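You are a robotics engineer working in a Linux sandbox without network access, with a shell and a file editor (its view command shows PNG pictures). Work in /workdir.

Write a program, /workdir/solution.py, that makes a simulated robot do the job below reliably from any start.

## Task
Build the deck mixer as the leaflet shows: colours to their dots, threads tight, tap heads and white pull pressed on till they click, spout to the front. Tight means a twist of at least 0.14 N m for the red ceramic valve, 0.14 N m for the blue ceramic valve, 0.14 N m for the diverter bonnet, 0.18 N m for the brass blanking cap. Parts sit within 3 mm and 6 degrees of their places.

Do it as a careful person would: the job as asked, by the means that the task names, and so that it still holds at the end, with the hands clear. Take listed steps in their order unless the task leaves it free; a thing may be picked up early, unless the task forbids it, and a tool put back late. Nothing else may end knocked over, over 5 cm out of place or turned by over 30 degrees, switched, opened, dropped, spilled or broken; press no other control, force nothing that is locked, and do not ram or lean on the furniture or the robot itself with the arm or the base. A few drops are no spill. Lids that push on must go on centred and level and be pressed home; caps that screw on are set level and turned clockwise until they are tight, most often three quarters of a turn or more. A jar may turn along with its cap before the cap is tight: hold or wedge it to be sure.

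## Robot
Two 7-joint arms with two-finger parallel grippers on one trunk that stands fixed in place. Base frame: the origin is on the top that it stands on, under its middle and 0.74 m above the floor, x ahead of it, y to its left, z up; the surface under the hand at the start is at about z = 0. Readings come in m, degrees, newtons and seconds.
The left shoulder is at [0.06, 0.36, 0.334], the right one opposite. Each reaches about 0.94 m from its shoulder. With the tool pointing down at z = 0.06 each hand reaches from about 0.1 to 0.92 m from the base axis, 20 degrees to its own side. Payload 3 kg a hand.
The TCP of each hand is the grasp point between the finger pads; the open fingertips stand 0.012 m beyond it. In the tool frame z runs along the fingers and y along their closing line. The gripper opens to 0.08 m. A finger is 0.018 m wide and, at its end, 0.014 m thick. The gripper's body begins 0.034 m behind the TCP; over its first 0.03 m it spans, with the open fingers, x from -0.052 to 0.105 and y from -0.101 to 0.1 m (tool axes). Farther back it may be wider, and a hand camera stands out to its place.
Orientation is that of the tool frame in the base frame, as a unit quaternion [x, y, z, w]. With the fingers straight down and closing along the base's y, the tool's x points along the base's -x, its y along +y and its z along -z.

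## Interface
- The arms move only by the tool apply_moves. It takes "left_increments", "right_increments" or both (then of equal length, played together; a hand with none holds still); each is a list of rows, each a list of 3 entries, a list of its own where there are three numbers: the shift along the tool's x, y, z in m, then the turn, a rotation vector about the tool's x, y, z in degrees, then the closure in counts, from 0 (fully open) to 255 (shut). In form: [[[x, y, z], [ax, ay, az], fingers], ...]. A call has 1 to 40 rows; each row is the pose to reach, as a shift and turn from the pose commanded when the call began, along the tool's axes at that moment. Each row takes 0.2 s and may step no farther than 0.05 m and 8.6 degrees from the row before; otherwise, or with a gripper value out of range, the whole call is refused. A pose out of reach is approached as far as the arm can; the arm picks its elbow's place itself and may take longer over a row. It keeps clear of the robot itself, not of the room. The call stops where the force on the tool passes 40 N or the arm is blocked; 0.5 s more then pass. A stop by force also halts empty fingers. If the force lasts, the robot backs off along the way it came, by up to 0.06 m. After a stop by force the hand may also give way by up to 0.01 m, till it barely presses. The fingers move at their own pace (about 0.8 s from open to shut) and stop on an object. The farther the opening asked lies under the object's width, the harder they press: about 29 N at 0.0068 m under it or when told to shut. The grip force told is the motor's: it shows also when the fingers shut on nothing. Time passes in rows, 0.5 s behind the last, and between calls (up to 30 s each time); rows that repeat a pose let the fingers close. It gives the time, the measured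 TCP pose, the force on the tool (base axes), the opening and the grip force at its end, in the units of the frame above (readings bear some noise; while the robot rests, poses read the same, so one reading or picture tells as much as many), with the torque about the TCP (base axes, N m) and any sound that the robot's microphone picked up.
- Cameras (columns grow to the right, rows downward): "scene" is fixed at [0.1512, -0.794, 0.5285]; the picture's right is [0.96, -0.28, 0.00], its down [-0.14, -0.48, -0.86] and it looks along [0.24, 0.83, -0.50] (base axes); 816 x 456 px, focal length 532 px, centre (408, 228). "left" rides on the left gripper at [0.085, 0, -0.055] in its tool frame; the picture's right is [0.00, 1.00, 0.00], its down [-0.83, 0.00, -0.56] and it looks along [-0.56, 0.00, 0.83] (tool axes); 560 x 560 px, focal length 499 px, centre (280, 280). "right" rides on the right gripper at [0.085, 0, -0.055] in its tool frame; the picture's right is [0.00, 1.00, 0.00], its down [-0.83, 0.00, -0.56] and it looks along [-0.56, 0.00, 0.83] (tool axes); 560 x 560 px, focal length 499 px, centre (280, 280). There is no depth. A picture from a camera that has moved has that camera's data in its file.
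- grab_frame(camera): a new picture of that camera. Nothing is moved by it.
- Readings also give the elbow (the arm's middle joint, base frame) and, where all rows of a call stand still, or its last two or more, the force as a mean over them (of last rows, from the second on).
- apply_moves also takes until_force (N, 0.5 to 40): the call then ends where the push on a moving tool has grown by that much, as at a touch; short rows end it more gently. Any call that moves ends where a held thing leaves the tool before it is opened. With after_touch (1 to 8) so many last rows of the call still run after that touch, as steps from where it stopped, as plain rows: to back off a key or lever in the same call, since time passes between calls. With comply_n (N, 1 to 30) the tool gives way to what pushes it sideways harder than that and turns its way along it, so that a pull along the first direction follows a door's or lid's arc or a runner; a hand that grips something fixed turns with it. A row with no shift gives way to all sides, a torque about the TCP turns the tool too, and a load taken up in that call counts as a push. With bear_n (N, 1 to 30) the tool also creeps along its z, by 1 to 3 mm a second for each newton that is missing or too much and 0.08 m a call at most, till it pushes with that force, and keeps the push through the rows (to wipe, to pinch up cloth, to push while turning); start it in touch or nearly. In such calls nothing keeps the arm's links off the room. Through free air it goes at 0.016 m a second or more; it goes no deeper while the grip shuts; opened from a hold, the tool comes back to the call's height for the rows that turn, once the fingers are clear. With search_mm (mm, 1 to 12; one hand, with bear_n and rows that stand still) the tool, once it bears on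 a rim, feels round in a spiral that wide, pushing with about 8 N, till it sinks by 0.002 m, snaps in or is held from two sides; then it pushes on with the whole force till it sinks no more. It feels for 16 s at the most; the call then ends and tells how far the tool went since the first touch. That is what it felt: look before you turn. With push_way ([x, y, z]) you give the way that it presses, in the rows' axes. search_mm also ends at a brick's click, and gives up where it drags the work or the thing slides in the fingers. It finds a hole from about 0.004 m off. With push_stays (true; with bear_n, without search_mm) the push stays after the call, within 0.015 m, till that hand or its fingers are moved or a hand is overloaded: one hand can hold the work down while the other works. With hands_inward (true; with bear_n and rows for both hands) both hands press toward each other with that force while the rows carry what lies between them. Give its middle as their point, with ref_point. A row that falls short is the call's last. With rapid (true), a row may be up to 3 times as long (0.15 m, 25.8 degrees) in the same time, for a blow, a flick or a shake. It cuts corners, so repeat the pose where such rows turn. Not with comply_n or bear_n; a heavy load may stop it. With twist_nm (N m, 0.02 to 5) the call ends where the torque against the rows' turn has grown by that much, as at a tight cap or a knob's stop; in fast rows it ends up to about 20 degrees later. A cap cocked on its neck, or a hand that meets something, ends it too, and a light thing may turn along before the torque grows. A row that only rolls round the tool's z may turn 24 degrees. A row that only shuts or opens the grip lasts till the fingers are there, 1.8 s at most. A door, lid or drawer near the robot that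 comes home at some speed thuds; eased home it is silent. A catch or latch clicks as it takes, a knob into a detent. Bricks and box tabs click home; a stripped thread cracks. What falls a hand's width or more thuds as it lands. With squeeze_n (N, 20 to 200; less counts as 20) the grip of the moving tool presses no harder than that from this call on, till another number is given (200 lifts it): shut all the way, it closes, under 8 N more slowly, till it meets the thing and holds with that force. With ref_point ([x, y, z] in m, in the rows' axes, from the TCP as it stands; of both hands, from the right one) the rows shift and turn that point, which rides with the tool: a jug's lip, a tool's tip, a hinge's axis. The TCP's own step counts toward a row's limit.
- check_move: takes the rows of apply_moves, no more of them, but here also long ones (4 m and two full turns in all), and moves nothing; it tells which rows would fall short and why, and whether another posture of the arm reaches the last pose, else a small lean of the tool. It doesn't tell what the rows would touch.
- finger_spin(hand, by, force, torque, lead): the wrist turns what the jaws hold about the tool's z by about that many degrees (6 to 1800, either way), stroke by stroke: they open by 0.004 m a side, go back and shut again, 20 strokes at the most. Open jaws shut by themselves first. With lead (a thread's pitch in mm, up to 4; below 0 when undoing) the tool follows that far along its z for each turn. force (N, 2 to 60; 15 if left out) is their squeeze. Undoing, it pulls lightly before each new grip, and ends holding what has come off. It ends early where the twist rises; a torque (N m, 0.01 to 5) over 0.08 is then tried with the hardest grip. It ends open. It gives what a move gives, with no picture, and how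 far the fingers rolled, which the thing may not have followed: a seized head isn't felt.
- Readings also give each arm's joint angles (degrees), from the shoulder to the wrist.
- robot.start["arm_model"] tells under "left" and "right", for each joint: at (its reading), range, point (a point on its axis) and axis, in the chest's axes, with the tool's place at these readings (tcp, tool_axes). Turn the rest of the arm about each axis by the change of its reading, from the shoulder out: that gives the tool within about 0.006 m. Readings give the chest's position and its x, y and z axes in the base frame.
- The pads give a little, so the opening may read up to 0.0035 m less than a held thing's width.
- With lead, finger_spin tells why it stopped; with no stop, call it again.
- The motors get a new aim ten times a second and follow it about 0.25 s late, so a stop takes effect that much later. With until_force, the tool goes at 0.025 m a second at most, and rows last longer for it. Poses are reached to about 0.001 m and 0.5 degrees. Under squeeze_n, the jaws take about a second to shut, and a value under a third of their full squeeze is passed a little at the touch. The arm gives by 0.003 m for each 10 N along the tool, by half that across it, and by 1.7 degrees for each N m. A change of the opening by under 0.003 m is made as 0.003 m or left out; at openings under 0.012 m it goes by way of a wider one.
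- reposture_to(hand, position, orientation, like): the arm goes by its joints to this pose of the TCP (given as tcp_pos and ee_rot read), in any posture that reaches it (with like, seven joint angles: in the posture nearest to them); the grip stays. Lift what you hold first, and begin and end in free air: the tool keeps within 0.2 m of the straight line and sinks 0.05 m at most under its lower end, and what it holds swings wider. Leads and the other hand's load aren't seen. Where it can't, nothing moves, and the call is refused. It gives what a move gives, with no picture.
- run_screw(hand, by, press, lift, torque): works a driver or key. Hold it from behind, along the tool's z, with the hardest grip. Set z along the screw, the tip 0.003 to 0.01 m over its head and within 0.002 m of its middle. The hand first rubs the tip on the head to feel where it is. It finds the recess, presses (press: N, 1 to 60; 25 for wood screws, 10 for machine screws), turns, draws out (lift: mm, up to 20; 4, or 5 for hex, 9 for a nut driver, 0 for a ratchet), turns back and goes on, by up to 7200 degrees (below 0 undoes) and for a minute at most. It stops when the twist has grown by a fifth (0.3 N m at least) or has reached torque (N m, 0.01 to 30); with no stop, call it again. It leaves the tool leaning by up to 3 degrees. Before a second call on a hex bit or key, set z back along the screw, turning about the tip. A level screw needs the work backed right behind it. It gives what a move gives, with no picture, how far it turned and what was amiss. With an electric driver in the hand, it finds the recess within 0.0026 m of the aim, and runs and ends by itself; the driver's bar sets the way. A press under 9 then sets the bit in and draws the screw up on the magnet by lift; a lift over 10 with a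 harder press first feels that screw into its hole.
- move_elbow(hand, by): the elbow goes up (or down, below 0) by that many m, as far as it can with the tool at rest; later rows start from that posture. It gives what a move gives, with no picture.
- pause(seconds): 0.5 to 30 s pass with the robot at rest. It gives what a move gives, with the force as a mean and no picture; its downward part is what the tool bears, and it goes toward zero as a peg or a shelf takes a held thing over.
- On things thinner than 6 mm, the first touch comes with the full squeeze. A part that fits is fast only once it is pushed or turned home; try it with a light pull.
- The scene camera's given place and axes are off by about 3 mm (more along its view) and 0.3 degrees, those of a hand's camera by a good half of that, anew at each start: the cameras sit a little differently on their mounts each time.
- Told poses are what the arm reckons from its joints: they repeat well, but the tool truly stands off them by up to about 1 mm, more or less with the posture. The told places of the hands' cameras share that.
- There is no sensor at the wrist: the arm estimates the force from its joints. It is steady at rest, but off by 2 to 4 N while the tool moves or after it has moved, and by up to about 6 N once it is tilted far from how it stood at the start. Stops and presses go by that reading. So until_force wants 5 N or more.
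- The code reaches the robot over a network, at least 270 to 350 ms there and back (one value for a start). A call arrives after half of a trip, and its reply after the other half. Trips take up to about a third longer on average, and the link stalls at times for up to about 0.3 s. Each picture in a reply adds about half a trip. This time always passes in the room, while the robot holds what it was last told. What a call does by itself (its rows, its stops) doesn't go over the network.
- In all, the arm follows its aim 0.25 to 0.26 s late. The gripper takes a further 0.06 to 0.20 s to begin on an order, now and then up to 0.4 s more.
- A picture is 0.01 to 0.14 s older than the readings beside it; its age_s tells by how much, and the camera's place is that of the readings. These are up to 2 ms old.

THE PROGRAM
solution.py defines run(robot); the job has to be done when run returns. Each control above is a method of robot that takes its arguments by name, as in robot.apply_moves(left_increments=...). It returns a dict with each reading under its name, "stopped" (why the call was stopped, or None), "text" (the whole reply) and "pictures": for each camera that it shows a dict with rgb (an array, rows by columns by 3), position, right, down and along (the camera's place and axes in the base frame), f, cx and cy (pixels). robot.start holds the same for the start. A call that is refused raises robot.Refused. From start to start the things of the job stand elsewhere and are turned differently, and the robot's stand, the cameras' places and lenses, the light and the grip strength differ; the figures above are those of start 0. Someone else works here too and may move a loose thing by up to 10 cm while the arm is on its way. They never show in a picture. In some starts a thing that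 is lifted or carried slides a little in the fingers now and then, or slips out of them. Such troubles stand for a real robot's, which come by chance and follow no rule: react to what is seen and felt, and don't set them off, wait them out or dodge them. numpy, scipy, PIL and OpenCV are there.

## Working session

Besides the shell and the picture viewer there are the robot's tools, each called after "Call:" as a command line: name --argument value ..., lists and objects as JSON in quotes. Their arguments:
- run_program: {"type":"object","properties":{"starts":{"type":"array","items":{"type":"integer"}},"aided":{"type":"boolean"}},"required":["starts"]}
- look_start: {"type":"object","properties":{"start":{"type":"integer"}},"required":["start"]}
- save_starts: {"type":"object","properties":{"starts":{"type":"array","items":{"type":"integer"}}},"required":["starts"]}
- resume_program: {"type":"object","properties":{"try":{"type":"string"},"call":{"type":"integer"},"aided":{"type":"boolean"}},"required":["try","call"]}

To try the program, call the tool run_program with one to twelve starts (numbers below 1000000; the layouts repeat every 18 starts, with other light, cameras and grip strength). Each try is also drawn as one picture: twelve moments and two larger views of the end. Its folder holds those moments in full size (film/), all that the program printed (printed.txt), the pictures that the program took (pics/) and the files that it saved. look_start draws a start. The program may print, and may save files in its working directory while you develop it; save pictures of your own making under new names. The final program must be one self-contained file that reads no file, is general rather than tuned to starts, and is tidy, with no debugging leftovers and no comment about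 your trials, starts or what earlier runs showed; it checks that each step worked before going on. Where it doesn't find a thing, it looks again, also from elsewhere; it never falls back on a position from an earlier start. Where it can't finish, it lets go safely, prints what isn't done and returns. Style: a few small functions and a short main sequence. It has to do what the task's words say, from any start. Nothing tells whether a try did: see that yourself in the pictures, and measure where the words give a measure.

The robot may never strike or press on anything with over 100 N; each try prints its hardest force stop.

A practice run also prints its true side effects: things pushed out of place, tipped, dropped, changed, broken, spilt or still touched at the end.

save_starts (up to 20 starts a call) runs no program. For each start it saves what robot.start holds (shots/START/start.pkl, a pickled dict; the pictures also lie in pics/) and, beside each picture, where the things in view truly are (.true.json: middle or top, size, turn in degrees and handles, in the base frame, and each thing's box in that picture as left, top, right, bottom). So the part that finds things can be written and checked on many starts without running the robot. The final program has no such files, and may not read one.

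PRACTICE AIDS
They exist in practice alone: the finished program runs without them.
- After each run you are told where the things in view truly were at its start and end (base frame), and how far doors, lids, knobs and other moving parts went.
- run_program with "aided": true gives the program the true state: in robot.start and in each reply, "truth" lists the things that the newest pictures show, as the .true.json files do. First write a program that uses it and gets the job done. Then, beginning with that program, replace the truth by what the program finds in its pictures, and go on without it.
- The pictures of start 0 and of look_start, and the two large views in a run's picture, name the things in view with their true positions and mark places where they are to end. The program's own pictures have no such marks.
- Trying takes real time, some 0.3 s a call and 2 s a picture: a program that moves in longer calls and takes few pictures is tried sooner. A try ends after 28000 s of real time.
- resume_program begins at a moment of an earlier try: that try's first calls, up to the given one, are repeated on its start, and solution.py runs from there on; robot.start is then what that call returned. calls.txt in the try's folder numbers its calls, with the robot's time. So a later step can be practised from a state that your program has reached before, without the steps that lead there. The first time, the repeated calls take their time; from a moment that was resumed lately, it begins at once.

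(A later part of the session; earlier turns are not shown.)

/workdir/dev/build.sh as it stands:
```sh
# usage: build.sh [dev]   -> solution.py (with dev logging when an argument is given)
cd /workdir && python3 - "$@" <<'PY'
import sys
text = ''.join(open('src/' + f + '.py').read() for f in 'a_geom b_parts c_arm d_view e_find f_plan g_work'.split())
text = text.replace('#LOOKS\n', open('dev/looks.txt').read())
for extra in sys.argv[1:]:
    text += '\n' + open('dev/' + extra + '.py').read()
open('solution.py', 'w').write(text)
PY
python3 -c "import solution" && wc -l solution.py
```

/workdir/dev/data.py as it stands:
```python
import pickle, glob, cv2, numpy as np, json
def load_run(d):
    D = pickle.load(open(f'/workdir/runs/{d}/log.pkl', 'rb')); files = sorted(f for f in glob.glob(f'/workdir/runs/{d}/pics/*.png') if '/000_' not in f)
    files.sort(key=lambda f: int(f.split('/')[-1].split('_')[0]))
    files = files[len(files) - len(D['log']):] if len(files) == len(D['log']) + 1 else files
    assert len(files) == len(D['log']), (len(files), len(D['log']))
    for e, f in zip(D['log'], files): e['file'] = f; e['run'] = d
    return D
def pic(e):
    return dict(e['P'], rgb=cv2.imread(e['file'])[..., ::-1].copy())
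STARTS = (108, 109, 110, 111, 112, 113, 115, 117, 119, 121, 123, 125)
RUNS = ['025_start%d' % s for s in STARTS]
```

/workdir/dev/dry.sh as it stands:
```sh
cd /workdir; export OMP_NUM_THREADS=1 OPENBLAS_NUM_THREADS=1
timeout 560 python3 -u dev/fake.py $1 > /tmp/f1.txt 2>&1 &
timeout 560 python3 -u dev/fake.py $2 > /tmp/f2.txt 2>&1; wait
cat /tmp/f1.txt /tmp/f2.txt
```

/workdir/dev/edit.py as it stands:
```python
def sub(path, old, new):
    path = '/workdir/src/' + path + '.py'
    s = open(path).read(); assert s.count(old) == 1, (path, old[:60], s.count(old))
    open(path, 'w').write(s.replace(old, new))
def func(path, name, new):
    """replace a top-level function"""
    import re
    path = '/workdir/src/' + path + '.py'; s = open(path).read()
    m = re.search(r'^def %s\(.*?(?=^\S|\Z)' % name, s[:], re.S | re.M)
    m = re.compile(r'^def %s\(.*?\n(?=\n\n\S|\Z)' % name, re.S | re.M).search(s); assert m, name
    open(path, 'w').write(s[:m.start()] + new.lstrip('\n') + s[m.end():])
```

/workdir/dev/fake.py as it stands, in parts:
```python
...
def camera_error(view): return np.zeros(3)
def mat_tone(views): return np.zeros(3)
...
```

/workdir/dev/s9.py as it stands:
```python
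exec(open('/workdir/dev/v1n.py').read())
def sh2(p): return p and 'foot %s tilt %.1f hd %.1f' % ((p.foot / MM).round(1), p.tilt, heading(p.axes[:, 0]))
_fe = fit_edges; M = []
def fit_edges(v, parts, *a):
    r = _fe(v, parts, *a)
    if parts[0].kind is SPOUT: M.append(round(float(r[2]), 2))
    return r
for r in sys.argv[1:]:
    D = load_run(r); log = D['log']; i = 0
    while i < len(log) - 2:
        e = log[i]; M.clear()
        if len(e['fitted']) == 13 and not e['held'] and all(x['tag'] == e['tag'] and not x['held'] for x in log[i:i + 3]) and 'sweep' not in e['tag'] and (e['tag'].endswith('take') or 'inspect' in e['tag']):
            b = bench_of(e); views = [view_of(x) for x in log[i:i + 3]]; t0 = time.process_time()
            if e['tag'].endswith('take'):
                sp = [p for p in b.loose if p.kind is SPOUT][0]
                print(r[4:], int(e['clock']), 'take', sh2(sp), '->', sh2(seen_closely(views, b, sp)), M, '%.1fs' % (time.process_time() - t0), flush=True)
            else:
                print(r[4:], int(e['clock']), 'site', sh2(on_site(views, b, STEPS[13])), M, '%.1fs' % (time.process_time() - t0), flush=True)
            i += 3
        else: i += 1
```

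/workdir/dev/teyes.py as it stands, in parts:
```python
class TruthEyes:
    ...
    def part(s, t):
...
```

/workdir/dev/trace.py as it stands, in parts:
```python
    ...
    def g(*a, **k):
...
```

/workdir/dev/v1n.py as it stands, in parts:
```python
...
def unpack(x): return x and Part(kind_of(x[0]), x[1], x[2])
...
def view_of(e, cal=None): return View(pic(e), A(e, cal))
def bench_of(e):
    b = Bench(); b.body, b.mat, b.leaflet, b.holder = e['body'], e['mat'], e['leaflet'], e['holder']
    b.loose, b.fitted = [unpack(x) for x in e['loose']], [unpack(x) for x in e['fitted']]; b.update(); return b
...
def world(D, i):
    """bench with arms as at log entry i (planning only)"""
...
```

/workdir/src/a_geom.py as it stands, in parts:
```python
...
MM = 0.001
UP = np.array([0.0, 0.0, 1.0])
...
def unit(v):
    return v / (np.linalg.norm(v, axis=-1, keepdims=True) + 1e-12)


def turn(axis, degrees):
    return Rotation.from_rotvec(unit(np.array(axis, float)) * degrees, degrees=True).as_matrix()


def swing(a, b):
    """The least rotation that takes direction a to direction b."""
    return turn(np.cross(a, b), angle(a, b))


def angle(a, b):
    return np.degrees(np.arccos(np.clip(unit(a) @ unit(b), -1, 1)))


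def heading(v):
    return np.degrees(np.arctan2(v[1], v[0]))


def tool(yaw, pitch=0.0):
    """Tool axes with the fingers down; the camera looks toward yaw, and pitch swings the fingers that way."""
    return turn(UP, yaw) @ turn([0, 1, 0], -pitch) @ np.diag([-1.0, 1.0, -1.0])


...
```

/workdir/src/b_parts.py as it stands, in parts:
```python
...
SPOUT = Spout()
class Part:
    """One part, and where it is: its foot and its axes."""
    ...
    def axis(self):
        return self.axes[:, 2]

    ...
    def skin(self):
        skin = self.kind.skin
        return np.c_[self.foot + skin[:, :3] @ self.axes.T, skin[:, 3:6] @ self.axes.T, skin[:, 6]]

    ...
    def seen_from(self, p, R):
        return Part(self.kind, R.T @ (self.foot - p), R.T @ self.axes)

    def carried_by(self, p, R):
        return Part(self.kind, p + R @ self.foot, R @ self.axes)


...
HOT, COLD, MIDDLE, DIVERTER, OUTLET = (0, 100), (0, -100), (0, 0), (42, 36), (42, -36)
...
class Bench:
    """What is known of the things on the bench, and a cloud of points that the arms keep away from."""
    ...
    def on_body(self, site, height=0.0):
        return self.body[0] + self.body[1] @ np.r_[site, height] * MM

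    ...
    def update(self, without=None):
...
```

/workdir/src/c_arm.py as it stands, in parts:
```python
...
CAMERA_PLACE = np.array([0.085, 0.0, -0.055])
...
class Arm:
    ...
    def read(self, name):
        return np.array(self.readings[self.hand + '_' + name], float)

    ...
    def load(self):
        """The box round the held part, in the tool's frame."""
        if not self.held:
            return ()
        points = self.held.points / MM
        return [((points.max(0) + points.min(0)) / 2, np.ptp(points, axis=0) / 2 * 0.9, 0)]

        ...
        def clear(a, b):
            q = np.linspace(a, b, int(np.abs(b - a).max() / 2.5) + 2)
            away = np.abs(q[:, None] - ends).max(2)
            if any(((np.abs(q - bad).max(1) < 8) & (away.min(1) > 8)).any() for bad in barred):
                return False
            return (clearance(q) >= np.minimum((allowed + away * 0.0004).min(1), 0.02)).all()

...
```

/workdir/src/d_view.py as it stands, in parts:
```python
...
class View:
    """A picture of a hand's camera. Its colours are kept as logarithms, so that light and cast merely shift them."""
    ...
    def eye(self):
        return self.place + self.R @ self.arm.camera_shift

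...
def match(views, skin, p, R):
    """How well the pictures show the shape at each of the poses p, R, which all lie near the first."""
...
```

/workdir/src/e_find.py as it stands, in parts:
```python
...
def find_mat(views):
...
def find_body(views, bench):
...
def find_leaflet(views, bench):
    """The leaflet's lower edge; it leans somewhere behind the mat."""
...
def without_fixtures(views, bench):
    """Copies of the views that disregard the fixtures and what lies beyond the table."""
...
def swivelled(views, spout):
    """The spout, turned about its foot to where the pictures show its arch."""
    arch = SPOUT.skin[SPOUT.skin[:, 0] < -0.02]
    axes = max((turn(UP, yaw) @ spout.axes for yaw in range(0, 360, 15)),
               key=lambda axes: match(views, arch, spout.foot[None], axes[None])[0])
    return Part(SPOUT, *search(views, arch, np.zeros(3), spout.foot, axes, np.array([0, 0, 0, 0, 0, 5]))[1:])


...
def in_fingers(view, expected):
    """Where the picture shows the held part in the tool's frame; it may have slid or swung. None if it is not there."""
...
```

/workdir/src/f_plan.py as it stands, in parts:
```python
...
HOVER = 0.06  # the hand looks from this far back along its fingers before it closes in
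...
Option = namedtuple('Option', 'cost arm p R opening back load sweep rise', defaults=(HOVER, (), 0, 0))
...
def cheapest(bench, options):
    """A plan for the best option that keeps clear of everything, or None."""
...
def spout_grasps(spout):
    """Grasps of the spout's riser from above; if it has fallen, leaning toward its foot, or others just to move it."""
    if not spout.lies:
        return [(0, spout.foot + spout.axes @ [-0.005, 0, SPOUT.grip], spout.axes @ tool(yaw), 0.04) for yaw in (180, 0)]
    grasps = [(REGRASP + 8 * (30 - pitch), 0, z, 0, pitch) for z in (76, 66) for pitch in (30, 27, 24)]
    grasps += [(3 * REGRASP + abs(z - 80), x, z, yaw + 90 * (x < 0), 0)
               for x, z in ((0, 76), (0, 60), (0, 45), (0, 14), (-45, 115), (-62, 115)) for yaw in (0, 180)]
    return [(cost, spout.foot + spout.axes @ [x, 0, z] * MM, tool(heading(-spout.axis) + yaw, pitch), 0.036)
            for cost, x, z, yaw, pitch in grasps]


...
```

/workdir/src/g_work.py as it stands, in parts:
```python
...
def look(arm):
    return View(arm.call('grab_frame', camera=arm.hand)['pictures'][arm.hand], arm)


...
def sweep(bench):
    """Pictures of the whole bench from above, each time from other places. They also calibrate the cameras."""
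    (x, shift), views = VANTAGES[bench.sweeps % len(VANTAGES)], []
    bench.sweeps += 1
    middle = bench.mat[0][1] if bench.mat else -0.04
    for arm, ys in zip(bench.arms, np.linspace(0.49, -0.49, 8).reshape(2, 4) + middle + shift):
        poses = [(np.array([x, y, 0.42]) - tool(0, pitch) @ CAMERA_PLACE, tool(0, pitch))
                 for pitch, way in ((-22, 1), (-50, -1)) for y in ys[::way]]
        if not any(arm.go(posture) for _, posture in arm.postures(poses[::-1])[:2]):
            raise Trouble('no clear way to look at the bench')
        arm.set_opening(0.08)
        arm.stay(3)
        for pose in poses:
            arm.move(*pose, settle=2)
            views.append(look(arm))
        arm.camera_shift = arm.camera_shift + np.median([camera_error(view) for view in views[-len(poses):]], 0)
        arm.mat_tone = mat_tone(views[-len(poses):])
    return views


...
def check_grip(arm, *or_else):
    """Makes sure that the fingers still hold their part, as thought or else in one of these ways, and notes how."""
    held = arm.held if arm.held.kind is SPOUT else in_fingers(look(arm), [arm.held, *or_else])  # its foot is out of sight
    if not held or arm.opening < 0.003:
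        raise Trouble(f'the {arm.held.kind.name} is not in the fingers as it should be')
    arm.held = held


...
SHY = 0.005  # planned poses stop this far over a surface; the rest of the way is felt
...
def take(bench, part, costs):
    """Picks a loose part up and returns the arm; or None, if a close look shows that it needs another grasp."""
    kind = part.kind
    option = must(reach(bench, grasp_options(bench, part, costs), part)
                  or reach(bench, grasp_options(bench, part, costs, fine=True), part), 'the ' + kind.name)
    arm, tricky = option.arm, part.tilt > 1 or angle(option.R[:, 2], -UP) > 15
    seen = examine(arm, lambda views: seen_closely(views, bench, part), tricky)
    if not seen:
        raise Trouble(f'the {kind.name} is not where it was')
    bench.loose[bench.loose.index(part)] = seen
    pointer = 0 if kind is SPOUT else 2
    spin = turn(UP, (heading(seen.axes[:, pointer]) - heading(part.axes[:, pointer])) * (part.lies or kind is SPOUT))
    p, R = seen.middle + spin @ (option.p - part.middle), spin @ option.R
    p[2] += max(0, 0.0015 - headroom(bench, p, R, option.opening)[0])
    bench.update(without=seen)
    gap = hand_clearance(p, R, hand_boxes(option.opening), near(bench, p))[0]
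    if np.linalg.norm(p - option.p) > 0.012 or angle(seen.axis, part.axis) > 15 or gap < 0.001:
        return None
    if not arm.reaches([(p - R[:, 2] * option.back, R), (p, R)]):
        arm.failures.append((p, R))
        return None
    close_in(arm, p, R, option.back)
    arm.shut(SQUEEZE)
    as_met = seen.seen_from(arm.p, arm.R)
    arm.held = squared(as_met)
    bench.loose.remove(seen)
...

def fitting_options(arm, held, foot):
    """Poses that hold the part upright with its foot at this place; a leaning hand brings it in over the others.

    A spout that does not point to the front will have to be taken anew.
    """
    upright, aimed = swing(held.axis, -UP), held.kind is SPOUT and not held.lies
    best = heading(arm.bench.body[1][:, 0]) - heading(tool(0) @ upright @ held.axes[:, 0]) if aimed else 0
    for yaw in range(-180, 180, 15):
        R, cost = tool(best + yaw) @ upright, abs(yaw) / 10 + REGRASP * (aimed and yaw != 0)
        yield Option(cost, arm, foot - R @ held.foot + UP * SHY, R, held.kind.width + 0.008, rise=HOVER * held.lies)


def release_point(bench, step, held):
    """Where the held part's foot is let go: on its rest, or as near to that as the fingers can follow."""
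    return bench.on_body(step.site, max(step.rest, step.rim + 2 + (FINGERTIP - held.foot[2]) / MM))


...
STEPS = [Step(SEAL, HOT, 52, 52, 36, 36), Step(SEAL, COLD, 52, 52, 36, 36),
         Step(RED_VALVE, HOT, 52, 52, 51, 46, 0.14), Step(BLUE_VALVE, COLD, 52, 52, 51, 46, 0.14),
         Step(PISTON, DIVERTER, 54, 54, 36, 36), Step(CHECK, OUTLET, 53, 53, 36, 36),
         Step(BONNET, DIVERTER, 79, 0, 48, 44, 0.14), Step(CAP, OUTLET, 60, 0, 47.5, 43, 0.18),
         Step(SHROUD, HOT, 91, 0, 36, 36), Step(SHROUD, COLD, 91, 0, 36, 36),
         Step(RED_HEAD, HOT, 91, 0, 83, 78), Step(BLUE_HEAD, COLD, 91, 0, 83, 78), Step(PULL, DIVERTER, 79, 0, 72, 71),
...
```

```bash
cd /workdir; cat > dev/cl.py <<'EOF'
"""views from a clean run's pictures (no log)"""
exec(open('/workdir/dev/v1n.py').read())
import json
class CA: pass
def clean_files(run): return sorted((x for x in glob.glob(f'/workdir/runs/{run}/pics/*.png') if '/000_' not in x), key=lambda x: int(x.split('/')[-1].split('_')[0]))
def clean_view(f, cal, opening=0.08):
    P = vis.load(f); hand = f.split('_')[-1][:-4]; a = CA(); M = unit(np.array([P['right'], P['down'], P['along']]))
    T = np.array([[0, 1, 0], [-0.827, 0, -0.562], [-0.562, 0, 0.827]]); a.R = Rotation.from_matrix(M.T @ T).as_matrix()
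    a.p, a.opening, a.held = P['position'] - a.R @ CAMERA_PLACE, opening, None
    a.camera_shift, a.mat_tone = cal.get(hand, (np.zeros(3), None)); return View(P, a)
def clean_bench(files, i, fitted=13):
    cal = {}
    for h, fs in (('left', files[i:i + 8]), ('right', files[i + 8:i + 16])):
        vs = [clean_view(f, {}) for f in fs]; cal[h] = (np.median([camera_error(v) for v in vs], 0), mat_tone(vs))
    views = [clean_view(f, cal) for f in files[i:i + 16]]; b = Bench()
    b.fitted = [Part(s.kind, np.r_[s.site, s.seat] * MM, np.eye(3)) for s in STEPS[:fitted]]
    b.mat = find_mat(views); b.body = find_body(views, b); b.leaflet = find_leaflet(views, b); b.update(); return b, cal
EOF
cat > dev/s13.py <<'EOF'
exec(open('/workdir/dev/cl.py').read())
ARCH = SPOUT.skin[SPOUT.skin[:, 0] < -0.02]
def table(tag, views, b, spout):
    plain = without_fixtures(views, b); yaws = np.arange(-180, 180, 15)
    print(tag, 'hd0 %.0f' % heading(spout.axes[:, 0])); print('   yaw  ', ' '.join('%5d' % y for y in yaws))
    for name, vs in (('raw', views), ('plain', plain)):
        print('   %-5s' % name, ' '.join('%5.0f' % match(vs, ARCH, spout.foot[None], (turn(UP, y) @ spout.axes)[None])[0] for y in yaws))
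    print('   swivelled -> %.1f' % heading(swivelled(plain, spout).axes[:, 0]))
for run, sw, k in (('041_start219', 150, 172), ('041_start225', 272, 294)):
    files = clean_files(run); b, cal = clean_bench(files, sw); views = [clean_view(files[k], cal, 0.04)]
    table(run, views, b, Part(SPOUT, b.on_body(MIDDLE, 36), turn(UP, 90)))
D = load_run('038_start184'); log = D['log']; i = next(i for i, e in enumerate(log) if e['clock'] > 2659.5); b = bench_of(log[i])
table('184', [view_of(log[i])], b, b.loose[0])
EOF
cat > dev/s14.py <<'EOF'
exec(open('/workdir/dev/v1n.py').read())
for r in sys.argv[1:]:
    D = load_run(r); log = D['log']
    i = next(i for i, e in enumerate(log) if len(e['fitted']) == 13 and e['tag'].endswith('take')) - 1
    b, _ = world(D, i); b.fitted = [unpack(x) for x in log[i + 1]['fitted']]; spout = [p for p in b.loose if p.kind is SPOUT][0]; out = []; arm = b.arms[1]
    for lean in (-3.3, 0, 3):
        for (c, p, R, opening), name in zip(spout_grasps(spout), (180, 0)):
            R = turn([0, 1, 0], lean) @ tool(name)
            b.update(without=spout); g = cheapest(b, [Option(0, arm, p, R, opening)])
            held = spout.seen_from(p, R); o = min(fitting_options(arm, held, release_point(b, STEPS[13], held)), key=first)
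            f = cheapest(b, [o]); out.append('%+.0f y%-3d %4s+%-4s' % (lean, name, g and round(g.cost), f and round(f.cost)))
    print('L%-2d' % (int(r[-3:]) % 18), ' | '.join(out), flush=True)
EOF
export OMP_NUM_THREADS=1 OPENBLAS_NUM_THREADS=1; (python3 dev/s13.py > /tmp/a.txt 2>&1 &  python3 dev/s14.py 039_start189 036_start183 039_start193 039_start214 039_start191 039_start215 039_start190 039_start210 039_start204 036_start181 > /tmp/b.txt 2>&1; wait); cat /tmp/a.txt /tmp/b.txt
```

```text
041_start219 hd0 90
   yaw    -180  -165  -150  -135  -120  -105   -90   -75   -60   -45   -30   -15     0    15    30    45    60    75    90   105   120   135   150   165
   raw     379 -1125 -6404 -5832 -5365 -4132 -3618 -3450 -4184 -2589 -2651 -2123   -53   654 -3510 -3231 -5317 -5395 -4763 -4707 -6058 -6597 -4464   573
   plain     0 -1255 -4105 -3439 -3977 -2822 -2828 -2781 -3512 -1948 -1158 -2209 -1052  -286 -2654 -2237 -4481 -4541 -4031 -3670 -3554 -3505 -2987  -123
   swivelled -> -80.8
041_start225 hd0 90
   yaw    -180  -165  -150  -135  -120  -105   -90   -75   -60   -45   -30   -15     0    15    30    45    60    75    90   105   120   135   150   165
   raw    1700 -2632 -7239 -4727 -4596 -4051 -2767 -2545 -5132 -4177 -3491 -3127   655 -1336 -3351 -4225 -5765 -6271 -4744 -5617 -5963 -6479 -2133  1738
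   plain     0 -2168 -5003 -3354 -3206 -2598 -2187 -2892 -3925 -2679 -2422 -2786  -578 -2040 -2510 -2746 -4834 -4927 -3699 -3453 -2880 -3569 -2742  -192
   swivelled -> -84.7
184 hd0 -87
   yaw    -180  -165  -150  -135  -120  -105   -90   -75   -60   -45   -30   -15     0    15    30    45    60    75    90   105   120   135   150   165
   raw   -1450 -3767 -3866 -2807 -4080 -3875 -4925 -5476 -6766 -7784 -2736  2068   519 -2943 -7373 -6030 -4133 -4472 -5101 -4547 -2416 -2403 -2599 -2201
   plain -1899 -3429 -2774 -2061 -3923 -3780 -4437 -4193 -4169 -5152 -1657    10  -380 -2236 -4631 -4063 -3029 -3470 -4087 -3549 -2201 -1005 -1639 -2172
   swivelled -> -108.9
L9  -3 y180   71+366  | -3 y0     21+343  | +0 y180   62+120  | +0 y0     18+105  | +3 y180   50+106  | +3 y0     17+93  
L3  -3 y180   73+335  | -3 y0     22+304  | +0 y180   61+120  | +0 y0     19+105  | +3 y180   49+105  | +3 y0     18+93  
L13 -3 y180   72+264  | -3 y0     22+245  | +0 y180   63+118  | +0 y0     19+103  | +3 y180   51+104  | +3 y0     18+92  
L16 -3 y180   72+270  | -3 y0     21+253  | +0 y180   63+117  | +0 y0     18+103  | +3 y180   51+104  | +3 y0     17+92  
L11 -3 y180   54+94   | -3 y0     30+84   | +0 y180   40+73   | +0 y0     19+65   | +3 y180   33+60   | +3 y0     19+54  
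L17 -3 y180   49+61   | -3 y0     39+57   | +0 y180   37+54   | +0 y0     28+47   | +3 y180   31+44   | +3 y0     22+38  
L10 -3 y180   46+50   | -3 y0     37+45   | +0 y180   35+45   | +0 y0     25+35   | +3 y180   29+36   | +3 y0     20+29  
L12 -3 y180  360+35   | -3 y0    104+24   | +0 y180  105+31   | +0 y0     91+21   | +3 y180   66+29   | +3 y0     54+18  
L6  -3 y180   80+19   | -3 y0     71+6    | +0 y180   60+14   | +0 y0     47+8    | +3 y180   51+17   | +3 y0     38+9   
L1  -3 y180   39+41   | -3 y0     32+36   | +0 y180   31+38   | +0 y0     20+26   | +3 y180   26+30   | +3 y0     17+23  
```

```bash
cd /workdir; cat > dev/s15.py <<'EOF'
exec(open('/workdir/dev/cl.py').read())
ARCH = SPOUT.skin[SPOUT.skin[:, 0] < -0.02]
def table(tag, views, b, spout):
    plain = without_fixtures(views, b); yaws = np.arange(-180, 180, 4); out = []
    raw, pl = (np.array([match(vs, ARCH, spout.foot[None], (turn(UP, y) @ spout.axes)[None])[0] for y in yaws]) for vs in (views, plain))
    for name, s in (('raw', raw), ('plain', pl), ('sum', raw + pl)):
        k = s.argmax(); far = np.abs((yaws - yaws[k] + 180) % 360 - 180) > 30
        out.append('%s %4d %5.0f (%4d %5.0f)' % (name, yaws[k], s[k], yaws[far][s[far].argmax()], s[far].max()))
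    print('%-22s n%d hd0 %4.0f |' % (tag, len(views), heading(spout.axes[:, 0])), ' | '.join(out), flush=True)
if sys.argv[1] == 'clean':
    for run, sw, k in (('041_start219', 150, 172), ('041_start225', 272, 294)):
        files = clean_files(run); b, cal = clean_bench(files, sw); views = [clean_view(files[k], cal, 0.04)]
        for R in (np.eye(3), SPOUT.LEAN): table(run[4:], views, b, Part(SPOUT, b.on_body(MIDDLE, 36), turn(UP, 90) @ R))
    views = [clean_view(f, cal, 0.03) for f in files[298:301]]; table('225 end', views, b, Part(SPOUT, b.on_body(MIDDLE, 36), SPOUT.LEAN))
for r in sys.argv[2:]:
    D = load_run(r); log = D['log']; i = 0
    while i < len(log) - 2:
        e = log[i]
        if len(e['fitted']) == 13 and not e['held'] and all(x['tag'] == e['tag'] and not x['held'] for x in log[i:i + 3]) and 'sweep' not in e['tag'] and (e['tag'].endswith('take') or 'inspect' in e['tag']) and e['clock'] < 3100:
            b = bench_of(e); views = [view_of(x) for x in log[i:i + 3]]
            if e['tag'].endswith('take'):
                sp = [p for p in b.loose if p.kind is SPOUT][0]
                if not sp.lies and r[-3:] in ('189', '184'): table('%s %d take' % (r[4:], e['clock']), views, b, sp)
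            else:
                table('%s %d site' % (r[4:], e['clock']), views, b, Part(SPOUT, np.r_[0, 0, 37] * MM, SPOUT.LEAN).carried_by(*b.body))
            i += 3
        else: i += 1
EOF
export OMP_NUM_THREADS=1 OPENBLAS_NUM_THREADS=1; (python3 dev/s15.py clean 038_start184 039_start189 > /tmp/a.txt 2>&1 &  python3 dev/s15.py x $(ls runs | grep -E '^036_|^039_start19') > /tmp/b.txt 2>&1; wait); cat /tmp/a.txt /tmp/b.txt
```

```text
start219               n1 hd0   90 | raw    8  2492 (-176  1679) | plain    8  1086 (-172   105) | sum    8  3578 (-176  1523)
start219               n1 hd0   90 | raw    8  2671 (-176  1347) | plain    8  1250 (-180     0) | sum    8  3921 (-172  1260)
start225               n1 hd0   90 | raw    4  2043 ( 164  1825) | plain    4   479 (-176   103) | sum    4  2523 ( 164  1825)
start225               n1 hd0   90 | raw    4  2192 (-176  1927) | plain    4   588 (-180     0) | sum    4  2780 (-176  1927)
225 end                n3 hd0    0 | raw    0  1112 (-180   486) | plain    0  1260 (-180  -195) | sum    0  2372 (-180   291)
start184 2372 site     n3 hd0   -1 | raw -172   542 (  -8  -660) | plain -172    65 ( 156  -452) | sum -172   608 ( 156 -1446)
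start184 2660 take     n3 hd0  -87 | raw  -20  1312 (  12 -1295) | plain  -20  1077 (  12  -683) | sum  -20  2389 (  12 -1978)
start184 2731 site     n3 hd0   -1 | raw  -16   746 (-152   620) | plain  -20   791 (  44  -398) | sum  -16  1531 (-152    77)
start184 2750 take     n3 hd0  -18 | raw    0  1550 (-152  1516) | plain    0   720 (-156   -58) | sum    0  2270 (-148  1421)
start184 2798 site     n3 hd0   -1 | raw    8  1232 (-152   552) | plain    4   307 (  40  -494) | sum    8  1415 (-156    13)
start184 2816 take     n3 hd0   -1 | raw    4  1763 (-152  1658) | plain    4   716 ( 176   -18) | sum    4  2480 (-160  1487)
start184 2861 site     n3 hd0   -1 | raw  176   476 ( -12  -664) | plain -172  -159 ( 144  -399) | sum  176   296 (-144 -1361)
start184 2990 site     n3 hd0   -1 | raw  176   786 (-144  -380) | plain -180     3 ( 144  -329) | sum  176   647 (-144  -891)
start189 2046 take     n3 hd0    0 | raw    0  2778 ( -84  1289) | plain    0  2778 ( -84  -620) | sum    0  5556 ( -84   669)
start189 2105 site     n3 hd0   -0 | raw  172   619 (-156  -415) | plain -172  -282 ( 156  -859) | sum  172   265 (-156  -982)
start189 2250 site     n3 hd0   -0 | raw   44  1627 (-108   145) | plain   40  1974 ( -88    61) | sum   40  3576 (-108    19)
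start189 2278 take     n3 hd0  -27 | raw -144  1475 (  68  1394) | plain   68  1399 (-168   -79) | sum   68  2793 (-144  1296)
start189 2469 site     n3 hd0   -0 | raw  176   357 (  40    51) | plain   44   407 (-168  -458) | sum   44   400 ( 176  -236)
start189 2487 take     n3 hd0   22 | raw    8  1014 (-176    26) | plain    8   463 ( 176  -184) | sum    8  1477 ( 176  -259)
start189 2651 site     n3 hd0   -0 | raw  176   278 (-144  -549) | plain -164  -332 (  84  -551) | sum  176  -266 (-144 -1318)
start189 2843 site     n3 hd0   -0 | raw  176   356 (-152  -978) | plain   84  -344 (-168  -460) | sum  176  -193 (  84 -1579)
start189 3055 site     n3 hd0   -0 | raw    0   989 ( 172   350) | plain    0   959 (-168  -328) | sum    0  1949 ( 176  -127)
start180 1823 site     n3 hd0   -1 | raw    0  1919 (-156   464) | plain    0   595 ( -48  -402) | sum    0  2513 (-160   -94)
start181 1807 site     n3 hd0   -0 | raw    0  1767 (-176   241) | plain    0   418 (-168  -498) | sum    0  2185 (-176  -361)
start182 2093 site     n3 hd0    1 | raw    0  1909 (-152   215) | plain    0   424 (  48  -520) | sum    0  2334 (-152  -717)
start184 2316 site     n3 hd0   -1 | raw    4  1004 (-152   531) | plain   -4   352 (  48  -342) | sum    4  1276 (-152  -231)
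start185 1689 site     n3 hd0   -1 | raw    0  1567 (-152   458) | plain    0   602 (  48  -413) | sum    0  2169 (-152  -142)
start186 2230 site     n3 hd0   -1 | raw    0  1205 (-152   595) | plain   -4   520 ( -48  -479) | sum   -4  1687 (-152  -135)
start187 1950 site     n3 hd0   -1 | raw    0  1873 (-152   313) | plain    0   719 ( -56  -568) | sum    0  2592 (-152  -628)
start188 1747 site     n3 hd0   -1 | raw    0  1848 (-152   562) | plain    0   476 (  48  -578) | sum    0  2325 (-152  -269)
start192 2308 site     n3 hd0   -1 | raw    0  1717 ( 148   431) | plain    4   788 (  48  -217) | sum    0  2389 ( 148  -443)
start197 2178 site     n3 hd0    1 | raw    0  1392 (-152   142) | plain    0   488 (  48  -521) | sum    0  1880 (-152  -707)
start190 1822 site     n3 hd0   -1 | raw    0  1224 (-152   556) | plain    0   445 (  48  -372) | sum    0  1669 (-152  -132)
start191 1984 site     n3 hd0   -1 | raw    0  1583 (-152   231) | plain    0   654 (-160  -674) | sum    0  2237 (-156  -545)
start194 1801 site     n3 hd0   -0 | raw   -4  1343 (-152   142) | plain   -4   578 (  48   -25) | sum   -4  1921 (-152  -642)
start195 1758 site     n3 hd0   -0 | raw    4  1553 (-152   371) | plain    4   185 (  40  -637) | sum    4  1738 (-152  -541)
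```

```bash
cd /workdir; cat > /tmp/ed.py <<'EOF'
exec(open('/workdir/dev/edit.py').read())
sub('e_find', "for yaw in range(0, 360, 15)),\n               key=lambda axes", "for yaw in range(0, 360, 3)),\n               key=lambda axes")
sub('e_find', "spout.foot, axes, np.array([0, 0, 0, 0, 0, 5]))", "spout.foot, axes, np.array([0, 0, 0, 0, 0, 2]))")
func('g_work', 'fitting_options', '''def fitting_options(arm, held, foot):
    """Poses that hold the part upright with its foot at this place; a leaning hand brings it in over the others."""
    upright, yaws = swing(held.axis, -UP), range(-180, 180, 15)
    if held.kind is SPOUT and not held.lies:
        yaws = [heading(arm.bench.body[1][:, 0]) - heading(tool(0) @ upright @ held.axes[:, 0])]
    for yaw in yaws:
        R = tool(yaw) @ upright
        yield Option(abs(yaw) / 10, arm, foot - R @ held.foot + UP * SHY, R, held.kind.width + 0.008, rise=HOVER * held.lies)
''')
sub('f_plan', '''        return [(0, spout.foot + spout.axes @ [-0.005, 0, SPOUT.grip], spout.axes @ tool(yaw), 0.04) for yaw in (180, 0)]
''', '''        axes = spout.axes @ SPOUT.LEAN.T  # the hand leans away from the arch, which leaves the arm more room at the boss
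        return [(0, spout.foot + spout.axes @ [-0.005, 0, SPOUT.grip], axes @ tool(yaw), 0.04) for yaw in (180, 0)]
''')
sub('g_work', "tricky = option.arm, part.tilt > 1 or angle(option.R[:, 2], -UP) > 15", "tricky = option.arm, kind is SPOUT or part.tilt > 1 or angle(option.R[:, 2], -UP) > 15")
sub('g_work', '''    if np.linalg.norm(p - option.p) > 0.012 or angle(seen.axis, part.axis) > 15 or gap < 0.001:
''', '''    if np.linalg.norm(p - option.p) > 0.012 or angle(seen.axis, part.axis) > 15 or angle(R[:, 0], option.R[:, 0]) > 20 or gap < 0.001:
''')
EOF
python3 /tmp/ed.py
cat > dev/s16.py <<'EOF'
exec(open('/workdir/dev/cl.py').read())
_fe = fit_edges; M = []
def fit_edges(*a):
    r = _fe(*a); M.append(round(float(r[2]), 2)); return r
def sh2(p): return p and 'foot %s axis %s' % ((p.foot / MM).round(1), p.axis.round(3))
def test(tag, view, held):
    M.clear(); r = in_fingers(view, [held]); print(tag, 'x.x %.2f' % held.axes[0, 0], sh2(held), '->', sh2(r), M, flush=True)
for r in ('039_start189', '038_start184', '039_start190'):
    log = load_run(r)['log']; last = -99
    for e in log:
        if e['held'] and e['held'][0] == 'swivel spout' and e['clock'] > last + 15: last = e['clock']; test('%s %d' % (r, last), view_of(e), unpack(e['held']))
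held = Part(SPOUT, np.array([5, 0, 91]) * MM, tool(180))
for run, sw, ks in (('041_start219', 150, (173, 174, 175)), ('041_start225', 272, (295, 296, 297))):
    files = clean_files(run); b, cal = clean_bench(files, sw)
    for k in ks: test('%s #%d' % (run, k), clean_view(files[k], cal, 0.0211), held)
EOF
export OMP_NUM_THREADS=1 OPENBLAS_NUM_THREADS=1; (python3 dev/s16.py > /tmp/a.txt 2>&1 & python3 dev/s9.py 039_start189 038_start184 039_start190 039_start195 036_start184 036_start185 039_start215 > /tmp/b.txt 2>&1; wait); cat /tmp/a.txt; cut -c1-170 /tmp/b.txt
```

```text
039_start189 2231 x.x -0.32 foot [-56.2  -0.   51.5] axis [ 0.67 -0.   -0.74] -> foot [-59.2  -0.8  51.1] axis [ 0.73 -0.   -0.68] [0.29, 0.37, 0.29, 0.39]
039_start189 2512 x.x 1.00 foot [ 4.7  0.  90.8] axis [ 0.  0. -1.] -> foot [ 5.   4.9 91.4] axis [ 0.01 -0.04 -1.  ] [0.51, 0.66, 0.5, 0.65]
039_start189 2549 x.x 1.00 foot [ 4.7  0.  90.8] axis [ 0.  0. -1.] -> foot [ 6.9  3.6 95.2] axis [ 0.  0. -1.] [0.34, 0.38, 0.4, 0.39]
039_start189 2586 x.x 1.00 foot [ 4.7  0.  90.8] axis [ 0.  0. -1.] -> foot [ 8.   2.3 95.4] axis [ 0.  0. -1.] [0.35, 0.4, 0.4, 0.42]
039_start189 2979 x.x -0.00 foot [-66.2  -0.   36.7] axis [ 0.89 -0.   -0.45] -> None [0.0, 0.0, 0.0, 0.0]
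039_start189 3031 x.x 1.00 foot [ 5.7  0.  90.9] axis [-0. -0. -1.] -> foot [ 6.4  1.  91.1] axis [-0.04  0.   -1.  ] [0.46, 0.62, 0.46, 0.61]
038_start184 2619 x.x -0.02 foot [-66.2  -0.   38.7] axis [ 0.88 -0.   -0.48] -> None [0.0, 0.0, 0.0, 0.0]
038_start184 2688 x.x -1.00 foot [-5.   0.  91.2] axis [ 0.01  0.   -1.  ] -> None [0.0, 0.0, 0.0, 0.0]
038_start184 2774 x.x -1.00 foot [-5.   0.  90.4] axis [-0.  0. -1.] -> None [0.0, 0.0, 0.0, 0.0]
039_start190 1798 x.x -1.00 foot [-5.4  0.  91.1] axis [-0.  0. -1.] -> None [0.0, 0.0, 0.0, 0.0]
041_start219 #173 x.x 1.00 foot [ 5.  0. 91.] axis [ 0.  0. -1.] -> None [0.18, 0.2, 0.18, 0.18]
041_start219 #174 x.x 1.00 foot [ 5.  0. 91.] axis [ 0.  0. -1.] -> None [0.17, 0.17, 0.17, 0.18]
041_start219 #175 x.x 1.00 foot [ 5.  0. 91.] axis [ 0.  0. -1.] -> None [0.16, 0.17, 0.17, 0.23]
041_start225 #295 x.x 1.00 foot [ 5.  0. 91.] axis [ 0.  0. -1.] -> foot [ 4.2  1.1 96.2] axis [-0.04 -0.01 -1.  ] [0.6, 0.69, 0.59, 0.69]
041_start225 #296 x.x 1.00 foot [ 5.  0. 91.] axis [ 0.  0. -1.] -> foot [ 4.2  1.1 96.3] axis [-0.04 -0.01 -1.  ] [0.58, 0.69, 0.58, 0.69]
041_start225 #297 x.x 1.00 foot [ 5.  0. 91.] axis [ 0.  0. -1.] -> foot [ 4.2  1.2 96.4] axis [-0.04 -0.01 -1.  ] [0.6, 0.71, 0.61, 0.71]
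start189 2046 take foot [ 442.1 -501.2    6.6] tilt 3.3 hd 0.4 -> foot [ 441.5 -499.6    6.6] tilt 3.3 hd 1.0 [0.56] 0.7s
start189 2105 site None [0.36, 0.39, 0.27, 0.28] 5.0s
start189 2204 take foot [424.4  -5.4  12.9] tilt 52.7 hd -5.6 -> foot [424.4 -11.2  14. ] tilt 42.4 hd -3.0 [0.67, 0.37] 0.6s
start189 2250 site foot [ 0.4 -0.1 37.5] tilt 3.0 hd 42.1 [0.78, 0.78, 0.78, 0.78] 5.2s
start189 2278 take foot [ 300.2 -195.8   37.8] tilt 3.5 hd -27.5 -> foot [ 298.5 -194.8   37.8] tilt 3.5 hd 41.2 [0.53] 0.6s
start189 2469 site foot [ 0.3  0.6 37. ] tilt 3.6 hd 42.6 [0.67, 0.66, 0.66, 0.57] 5.8s
start189 2487 take foot [ 299.5 -195.7   37.1] tilt 3.7 hd 21.6 -> foot [ 299.1 -195.1   37.1] tilt 3.7 hd 30.6 [0.5] 0.7s
start189 2651 site None [0.38, 0.37, 0.49, 0.28] 4.8s
start189 2752 take foot [419.9 -76.1  14.9] tilt 60.0 hd 129.0 -> foot [421.9 -76.3  15.6] tilt 63.4 hd 129.4 [0.57, 0.57] 0.6s
start189 2823 take foot [305.9  90.7  51.3] tilt 90.0 hd -119.9 -> None [0.08, 0.06] 0.6s
start189 2843 site None [0.24, 0.47, 0.29, 0.27] 4.8s
start189 2948 take foot [302.9  65.3  24.1] tilt 93.2 hd -113.5 -> foot [303.9  64.2  23.2] tilt 92.9 hd -113.5 [0.59, 0.59] 0.5s
start189 3055 site foot [ 0.3  0.2 36.8] tilt 3.6 hd 0.4 [0.63, 0.63, 0.63, 0.55] 4.8s
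start184 2372 site None [0.57, 0.39, 0.31, 0.33] 4.0s
start184 2477 take foot [ 353.1 -307.    23.5] tilt 92.9 hd -41.6 -> foot [ 350.6 -304.5   24.1] tilt 93.7 hd -40.0 [0.54, 0.54] 0.5s
start184 2496 take foot [ 351.3 -305.8   24. ] tilt 93.8 hd -43.2 -> foot [ 350.2 -304.4   23.8] tilt 92.9 hd -39.5 [0.52, 0.52] 0.6s
start184 2589 take foot [428.7 206.5  22. ] tilt 90.0 hd -89.9 -> foot [427.9 206.5  24.7] tilt 93.5 hd -89.6 [0.72, 0.72] 0.5s
start184 2660 take foot [250.2 -45.4  35.3] tilt 0.2 hd -87.0 -> foot [249.7 -44.9  35.3] tilt 0.2 hd -107.2 [0.37] 0.6s
start184 2731 site foot [ 1.3 -0.2 36.1] tilt 3.8 hd -18.1 [0.67, 0.67, 0.64, 0.58] 4.7s
start184 2750 take foot [251.  -44.7  37.8] tilt 3.5 hd -17.7 -> foot [250.  -45.   37.8] tilt 3.5 hd -20.4 [0.63] 0.6s
start184 2798 site foot [ 0.8  0.  37.3] tilt 4.0 hd 2.8 [0.67, 0.67, 0.64, 0.4] 4.7s
start184 2816 take foot [249.6 -44.9  38.7] tilt 3.3 hd -0.8 -> foot [250.  -44.8  38.7] tilt 3.3 hd 1.5 [0.6] 0.5s
start184 2861 site None [0.37, 0.4, 0.41, 0.32] 4.1s
start184 2958 take foot [392.5  47.7  18.4] tilt 82.4 hd -72.9 -> foot [387.1  46.2  16.7] tilt 70.5 hd -73.3 [0.34, 0.53] 0.5s
start184 2990 site None [0.58, 0.36, 0.33, 0.33] 4.3s
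start184 3087 take foot [392.5  47.8  18.6] tilt 82.6 hd -73.0 -> foot [386.9  46.6  16.6] tilt 70.4 hd -73.0 [0.3, 0.53] 0.5s
start184 3117 site None [0.49, 0.53, 0.32, 0.32] 4.4s
start184 3213 take foot [391.6  47.5  19.9] tilt 85.8 hd -74.7 -> foot [386.8  46.4  17.2] tilt 70.7 hd -72.6 [0.26, 0.55] 0.7s
start184 3244 site None [0.45, 0.39, 0.32, 0.32] 4.4s
start184 3340 take foot [386.1  45.   17.5] tilt 80.3 hd -72.4 -> foot [387.   46.5  16.6] tilt 70.4 hd -73.6 [0.55, 0.55] 0.6s
start184 3372 site None [0.35, 0.4, 0.35, 0.35] 4.1s
start184 3465 take foot [386.3  45.3  17.3] tilt 80.0 hd -73.0 -> foot [386.6  46.4  16.9] tilt 70.4 hd -73.1 [0.56, 0.56] 0.6s
start184 3497 site None [0.5, 0.55, 0.45, 0.31] 4.2s
start184 3595 take foot [384.5  45.   20. ] tilt 85.8 hd -72.6 -> foot [387.   46.4  16.5] tilt 70.5 hd -73.2 [0.54, 0.54] 0.6s
start184 3625 site None [0.5, 0.39, 0.46, 0.32] 4.3s
start184 3720 take foot [388.5  46.4  19.8] tilt 85.4 hd -72.1 -> foot [387.1  46.5  16.5] tilt 70.2 hd -71.8 [0.46, 0.25] 0.6s
start184 3751 site None [0.5, 0.51, 0.43, 0.33] 4.3s
start184 3847 take foot [392.4  47.8  18.3] tilt 82.2 hd -73.2 -> foot [387.   46.4  17. ] tilt 70.5 hd -73.1 [0.29, 0.53] 0.6s
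start184 3879 site None [0.51, 0.41, 0.33, 0.32] 4.6s
start184 3975 take foot [389.4  43.7  24.6] tilt 95.4 hd -70.9 -> foot [386.5  46.3  17. ] tilt 71.1 hd -67.7 [0.25, 0.5] 0.6s
start190 1772 take foot [ 441.9 -401.     6.6] tilt 3.3 hd -0.7 -> foot [ 442.1 -400.4    6.6] tilt 3.3 hd 0.6 [0.51] 0.5s
start190 1822 site foot [ 0.8  0.1 37.3] tilt 4.1 hd -2.5 [0.66, 0.65, 0.5, 0.4] 4.9s
start195 1707 take foot [ 429.3 -408.8    6.6] tilt 3.3 hd -1.0 -> foot [ 429.2 -408.6    6.6] tilt 3.3 hd 0.1 [0.59] 0.5s
start195 1758 site foot [ 0.4 -0.2 37.2] tilt 3.7 hd 1.2 [0.72, 0.72, 0.71, 0.44] 5.0s
start184 2316 site foot [ 0.8 -0.2 36.9] tilt 4.3 hd 0.0 [0.67, 0.66, 0.65, 0.42] 4.9s
start185 1640 take foot [ 441.6 -299.7    6.6] tilt 3.3 hd -1.2 -> foot [ 441.1 -299.2    6.6] tilt 3.3 hd 1.7 [0.56] 0.5s
start185 1689 site foot [ 0.8 -0.1 37.1] tilt 4.1 hd -2.1 [0.75, 0.75, 0.74, 0.44] 4.8s
start215 2327 take foot [ 438.7 -408.9    6.6] tilt 3.3 hd 2.3 -> foot [ 438.  -407.9    6.6] tilt 3.3 hd 3.0 [0.55] 0.5s
start215 2379 site foot [ 1.   0.3 36.4] tilt 3.8 hd 1.7 [0.69, 0.69, 0.59, 0.53] 5.3s
```

```bash
cd /workdir; cat > /tmp/ed.py <<'EOF'
exec(open('/workdir/dev/edit.py').read())
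sub('g_work', '''    held = arm.held if arm.held.kind is SPOUT else in_fingers(look(arm), [arm.held, *or_else])  # its foot is out of sight
''', '''    hidden = arm.held.kind is SPOUT and arm.held.axes[0, 0] < 0.7  # its arch is in the camera's way
    held = arm.held if hidden else in_fingers(look(arm), [arm.held, *or_else])
''')
sub('g_work', '''    if np.linalg.norm(p - option.p) > 0.012 or angle(seen.axis, part.axis) > 15 or angle(R[:, 0], option.R[:, 0]) > 20 or gap < 0.001:
''', '''    turned = max(angle(seen.axis, part.axis), angle(R[:, 0], option.R[:, 0]))
    if np.linalg.norm(p - option.p) > 0.012 or turned > 15 or gap < 0.001:
''')
sub('g_work', '''from above
            bench.loose.append(part)
''', '''from above
            bench.loose.append(Part(SPOUT, part.foot, turn(UP, heading(part.axes[:, 0])) @ SPOUT.LEAN))
''')
EOF
python3 /tmp/ed.py; diff dev/old/src_041/g_work.py src/g_work.py; diff dev/old/src_041/f_plan.py src/f_plan.py; diff dev/old/src_041/e_find.py src/e_find.py
sh dev/build.sh trace && sh dev/dry.sh "3" "12"; sh dev/build.sh trace last2; grep -n "^_run = run\|^def _run" solution.py; sed -n '1185,1190p' runs/041_start219/calls.txt
```

```text
63c63,64
<     held = arm.held if arm.held.kind is SPOUT else in_fingers(look(arm), [arm.held, *or_else])  # its foot is out of sight
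---
>     hidden = arm.held.kind is SPOUT and arm.held.axes[0, 0] < 0.7  # its arch is in the camera's way
>     held = arm.held if hidden else in_fingers(look(arm), [arm.held, *or_else])
137c138
<     arm, tricky = option.arm, part.tilt > 1 or angle(option.R[:, 2], -UP) > 15
---
>     arm, tricky = option.arm, kind is SPOUT or part.tilt > 1 or angle(option.R[:, 2], -UP) > 15
148c149,150
<     if np.linalg.norm(p - option.p) > 0.012 or angle(seen.axis, part.axis) > 15 or gap < 0.001:
---
>     turned = max(angle(seen.axis, part.axis), angle(R[:, 0], option.R[:, 0]))
>     if np.linalg.norm(p - option.p) > 0.012 or turned > 15 or gap < 0.001:
222,230c224,230
<     """Poses that hold the part upright with its foot at this place; a leaning hand brings it in over the others.
< 
<     A spout that does not point to the front will have to be taken anew.
<     """
<     upright, aimed = swing(held.axis, -UP), held.kind is SPOUT and not held.lies
<     best = heading(arm.bench.body[1][:, 0]) - heading(tool(0) @ upright @ held.axes[:, 0]) if aimed else 0
<     for yaw in range(-180, 180, 15):
<         R, cost = tool(best + yaw) @ upright, abs(yaw) / 10 + REGRASP * (aimed and yaw != 0)
<         yield Option(cost, arm, foot - R @ held.foot + UP * SHY, R, held.kind.width + 0.008, rise=HOVER * held.lies)
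---
>     """Poses that hold the part upright with its foot at this place; a leaning hand brings it in over the others."""
>     upright, yaws = swing(held.axis, -UP), range(-180, 180, 15)
>     if held.kind is SPOUT and not held.lies:
>         yaws = [heading(arm.bench.body[1][:, 0]) - heading(tool(0) @ upright @ held.axes[:, 0])]
>     for yaw in yaws:
>         R = tool(yaw) @ upright
>         yield Option(abs(yaw) / 10, arm, foot - R @ held.foot + UP * SHY, R, held.kind.width + 0.008, rise=HOVER * held.lies)
321c321
<             bench.loose.append(part)
---
>             bench.loose.append(Part(SPOUT, part.foot, turn(UP, heading(part.axes[:, 0])) @ SPOUT.LEAN))
107c107,108
<         return [(0, spout.foot + spout.axes @ [-0.005, 0, SPOUT.grip], spout.axes @ tool(yaw), 0.04) for yaw in (180, 0)]
---
>         axes = spout.axes @ SPOUT.LEAN.T  # the hand leans away from the arch, which leaves the arm more room at the boss
>         return [(0, spout.foot + spout.axes @ [-0.005, 0, SPOUT.grip], axes @ tool(yaw), 0.04) for yaw in (180, 0)]
182c182
<     axes = max((turn(UP, yaw) @ spout.axes for yaw in range(0, 360, 15)),
---
>     axes = max((turn(UP, yaw) @ spout.axes for yaw in range(0, 360, 3)),
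184c184
<     return Part(SPOUT, *search(views, arch, np.zeros(3), spout.foot, axes, np.array([0, 0, 0, 0, 0, 5]))[1:])
---
>     return Part(SPOUT, *search(views, arch, np.zeros(3), spout.foot, axes, np.array([0, 0, 0, 0, 0, 2]))[1:])
1908 solution.py
=== layout 3
The mixer is built.
=== done 3 clock 1686 cpu 264
=== layout 12
The mixer is built.
=== done 12 clock 1326 cpu 178
1927 solution.py
1901:_run = run
1911:def _run(robot):
1185 2259.7 s apply_moves
1186 2262.0 s apply_moves
1187 2262.3 s grab_frame
1188 2264.9 s apply_moves
1189 2265.9 s apply_moves
1190 2268.6 s reposture_to
```

Call:
resume_program --try "041_start219" --call 1187 --aided false

```text
start 219: the program ran to its end; ended at 2464 s after 104 calls; force stops 0; side effects: none; picture: runs/042_start219/film.png
truly, at the start (base frame, m): chrome mixer body middle [0.317, -0.195, 0.034], turned -90.0 degrees; black seat seal middle [0.22, -0.046, 0.011], turned -122.0 degrees; black seat seal middle [0.19, -0.576, 0.005], turned 2.0 degrees; chrome shroud middle [0.502, -0.509, 0.022], turned -84.0 degrees; diverter piston middle [0.465, -0.281, 0.028], turned -125.0 degrees; green check valve middle [0.388, -0.107, 0.018], turned 90.0 degrees; swivel spout middle [0.391, -0.5, 0.068], turned -90.0 degrees; red ceramic valve middle [0.319, -0.579, 0.013], turned 14.0 degrees; red tap head middle [0.33, 0.09, 0.019], turned -90.0 degrees; blue ceramic valve middle [0.267, 0.093, 0.019], turned 11.0 degrees; blue tap head middle [0.255, -0.515, 0.019], turned -90.0 degrees; diverter bonnet middle [0.507, 0.205, 0.008], turned 17.0 degrees; white diverter pull middle [0.415, 0.11, 0.015], turned -90.0 degrees; brass blanking cap middle [0.415, -0.415, 0.017], turned -90.0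 degrees; mixer leaflet middle [0.61, -0.202, 0.133], turned -90.0 degrees; green parts board middle [0.345, -0.195, 0.015], turned -90.0 degrees
truly, at the end (base frame, m): chrome mixer body middle [0.316, -0.196, 0.034], turned -90.0 degrees; chrome shroud middle [0.3, -0.097, 0.055], turned -155.0 degrees; chrome shroud middle [0.3, -0.296, 0.055], turned -91.0 degrees; diverter piston middle [0.342, -0.161, 0.057], turned -107.0 degrees; swivel spout middle [0.403, 0.186, 0.017], turned 87.0 degrees; red tap head middle [0.3, -0.096, 0.091], turned -103.0 degrees; blue tap head middle [0.3, -0.296, 0.091], turned 14.0 degrees; diverter bonnet middle [0.342, -0.16, 0.052], turned 30.0 degrees; white diverter pull middle [0.342, -0.161, 0.08], turned -60.0 degrees; brass blanking cap middle [0.342, -0.232, 0.053], turned -57.0 degrees; mixer leaflet middle [0.61, -0.202, 0.133], turned -90.0 degrees; green parts board middle [0.345, -0.196, 0.015], turned -90.0 degrees
cycle 0 fitted 2413.8
    return self.other.travel(PARKED) and self.travel(goal)
                                         ~~~~~~~~~~~^^^^^^
  File "solution.py", line 668, in travel
    reply = self.call('reposture_to', hand=self.hand, position=p[0].tolist(), like=q.tolist(),
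                      orientation=Rotation.from_matrix(R[0]).as_quat().tolist())
  File "solution.py", line 1850, in call
    try: rep = _call(self, control, **a)
               ~~~~~^^^^^^^^^^^^^^^^^^^^
  File "solution.py", line 515, in call
    raise Trouble('it slipped out of the fingers')
<run_path>.Trouble: it slipped out of the fingers
```

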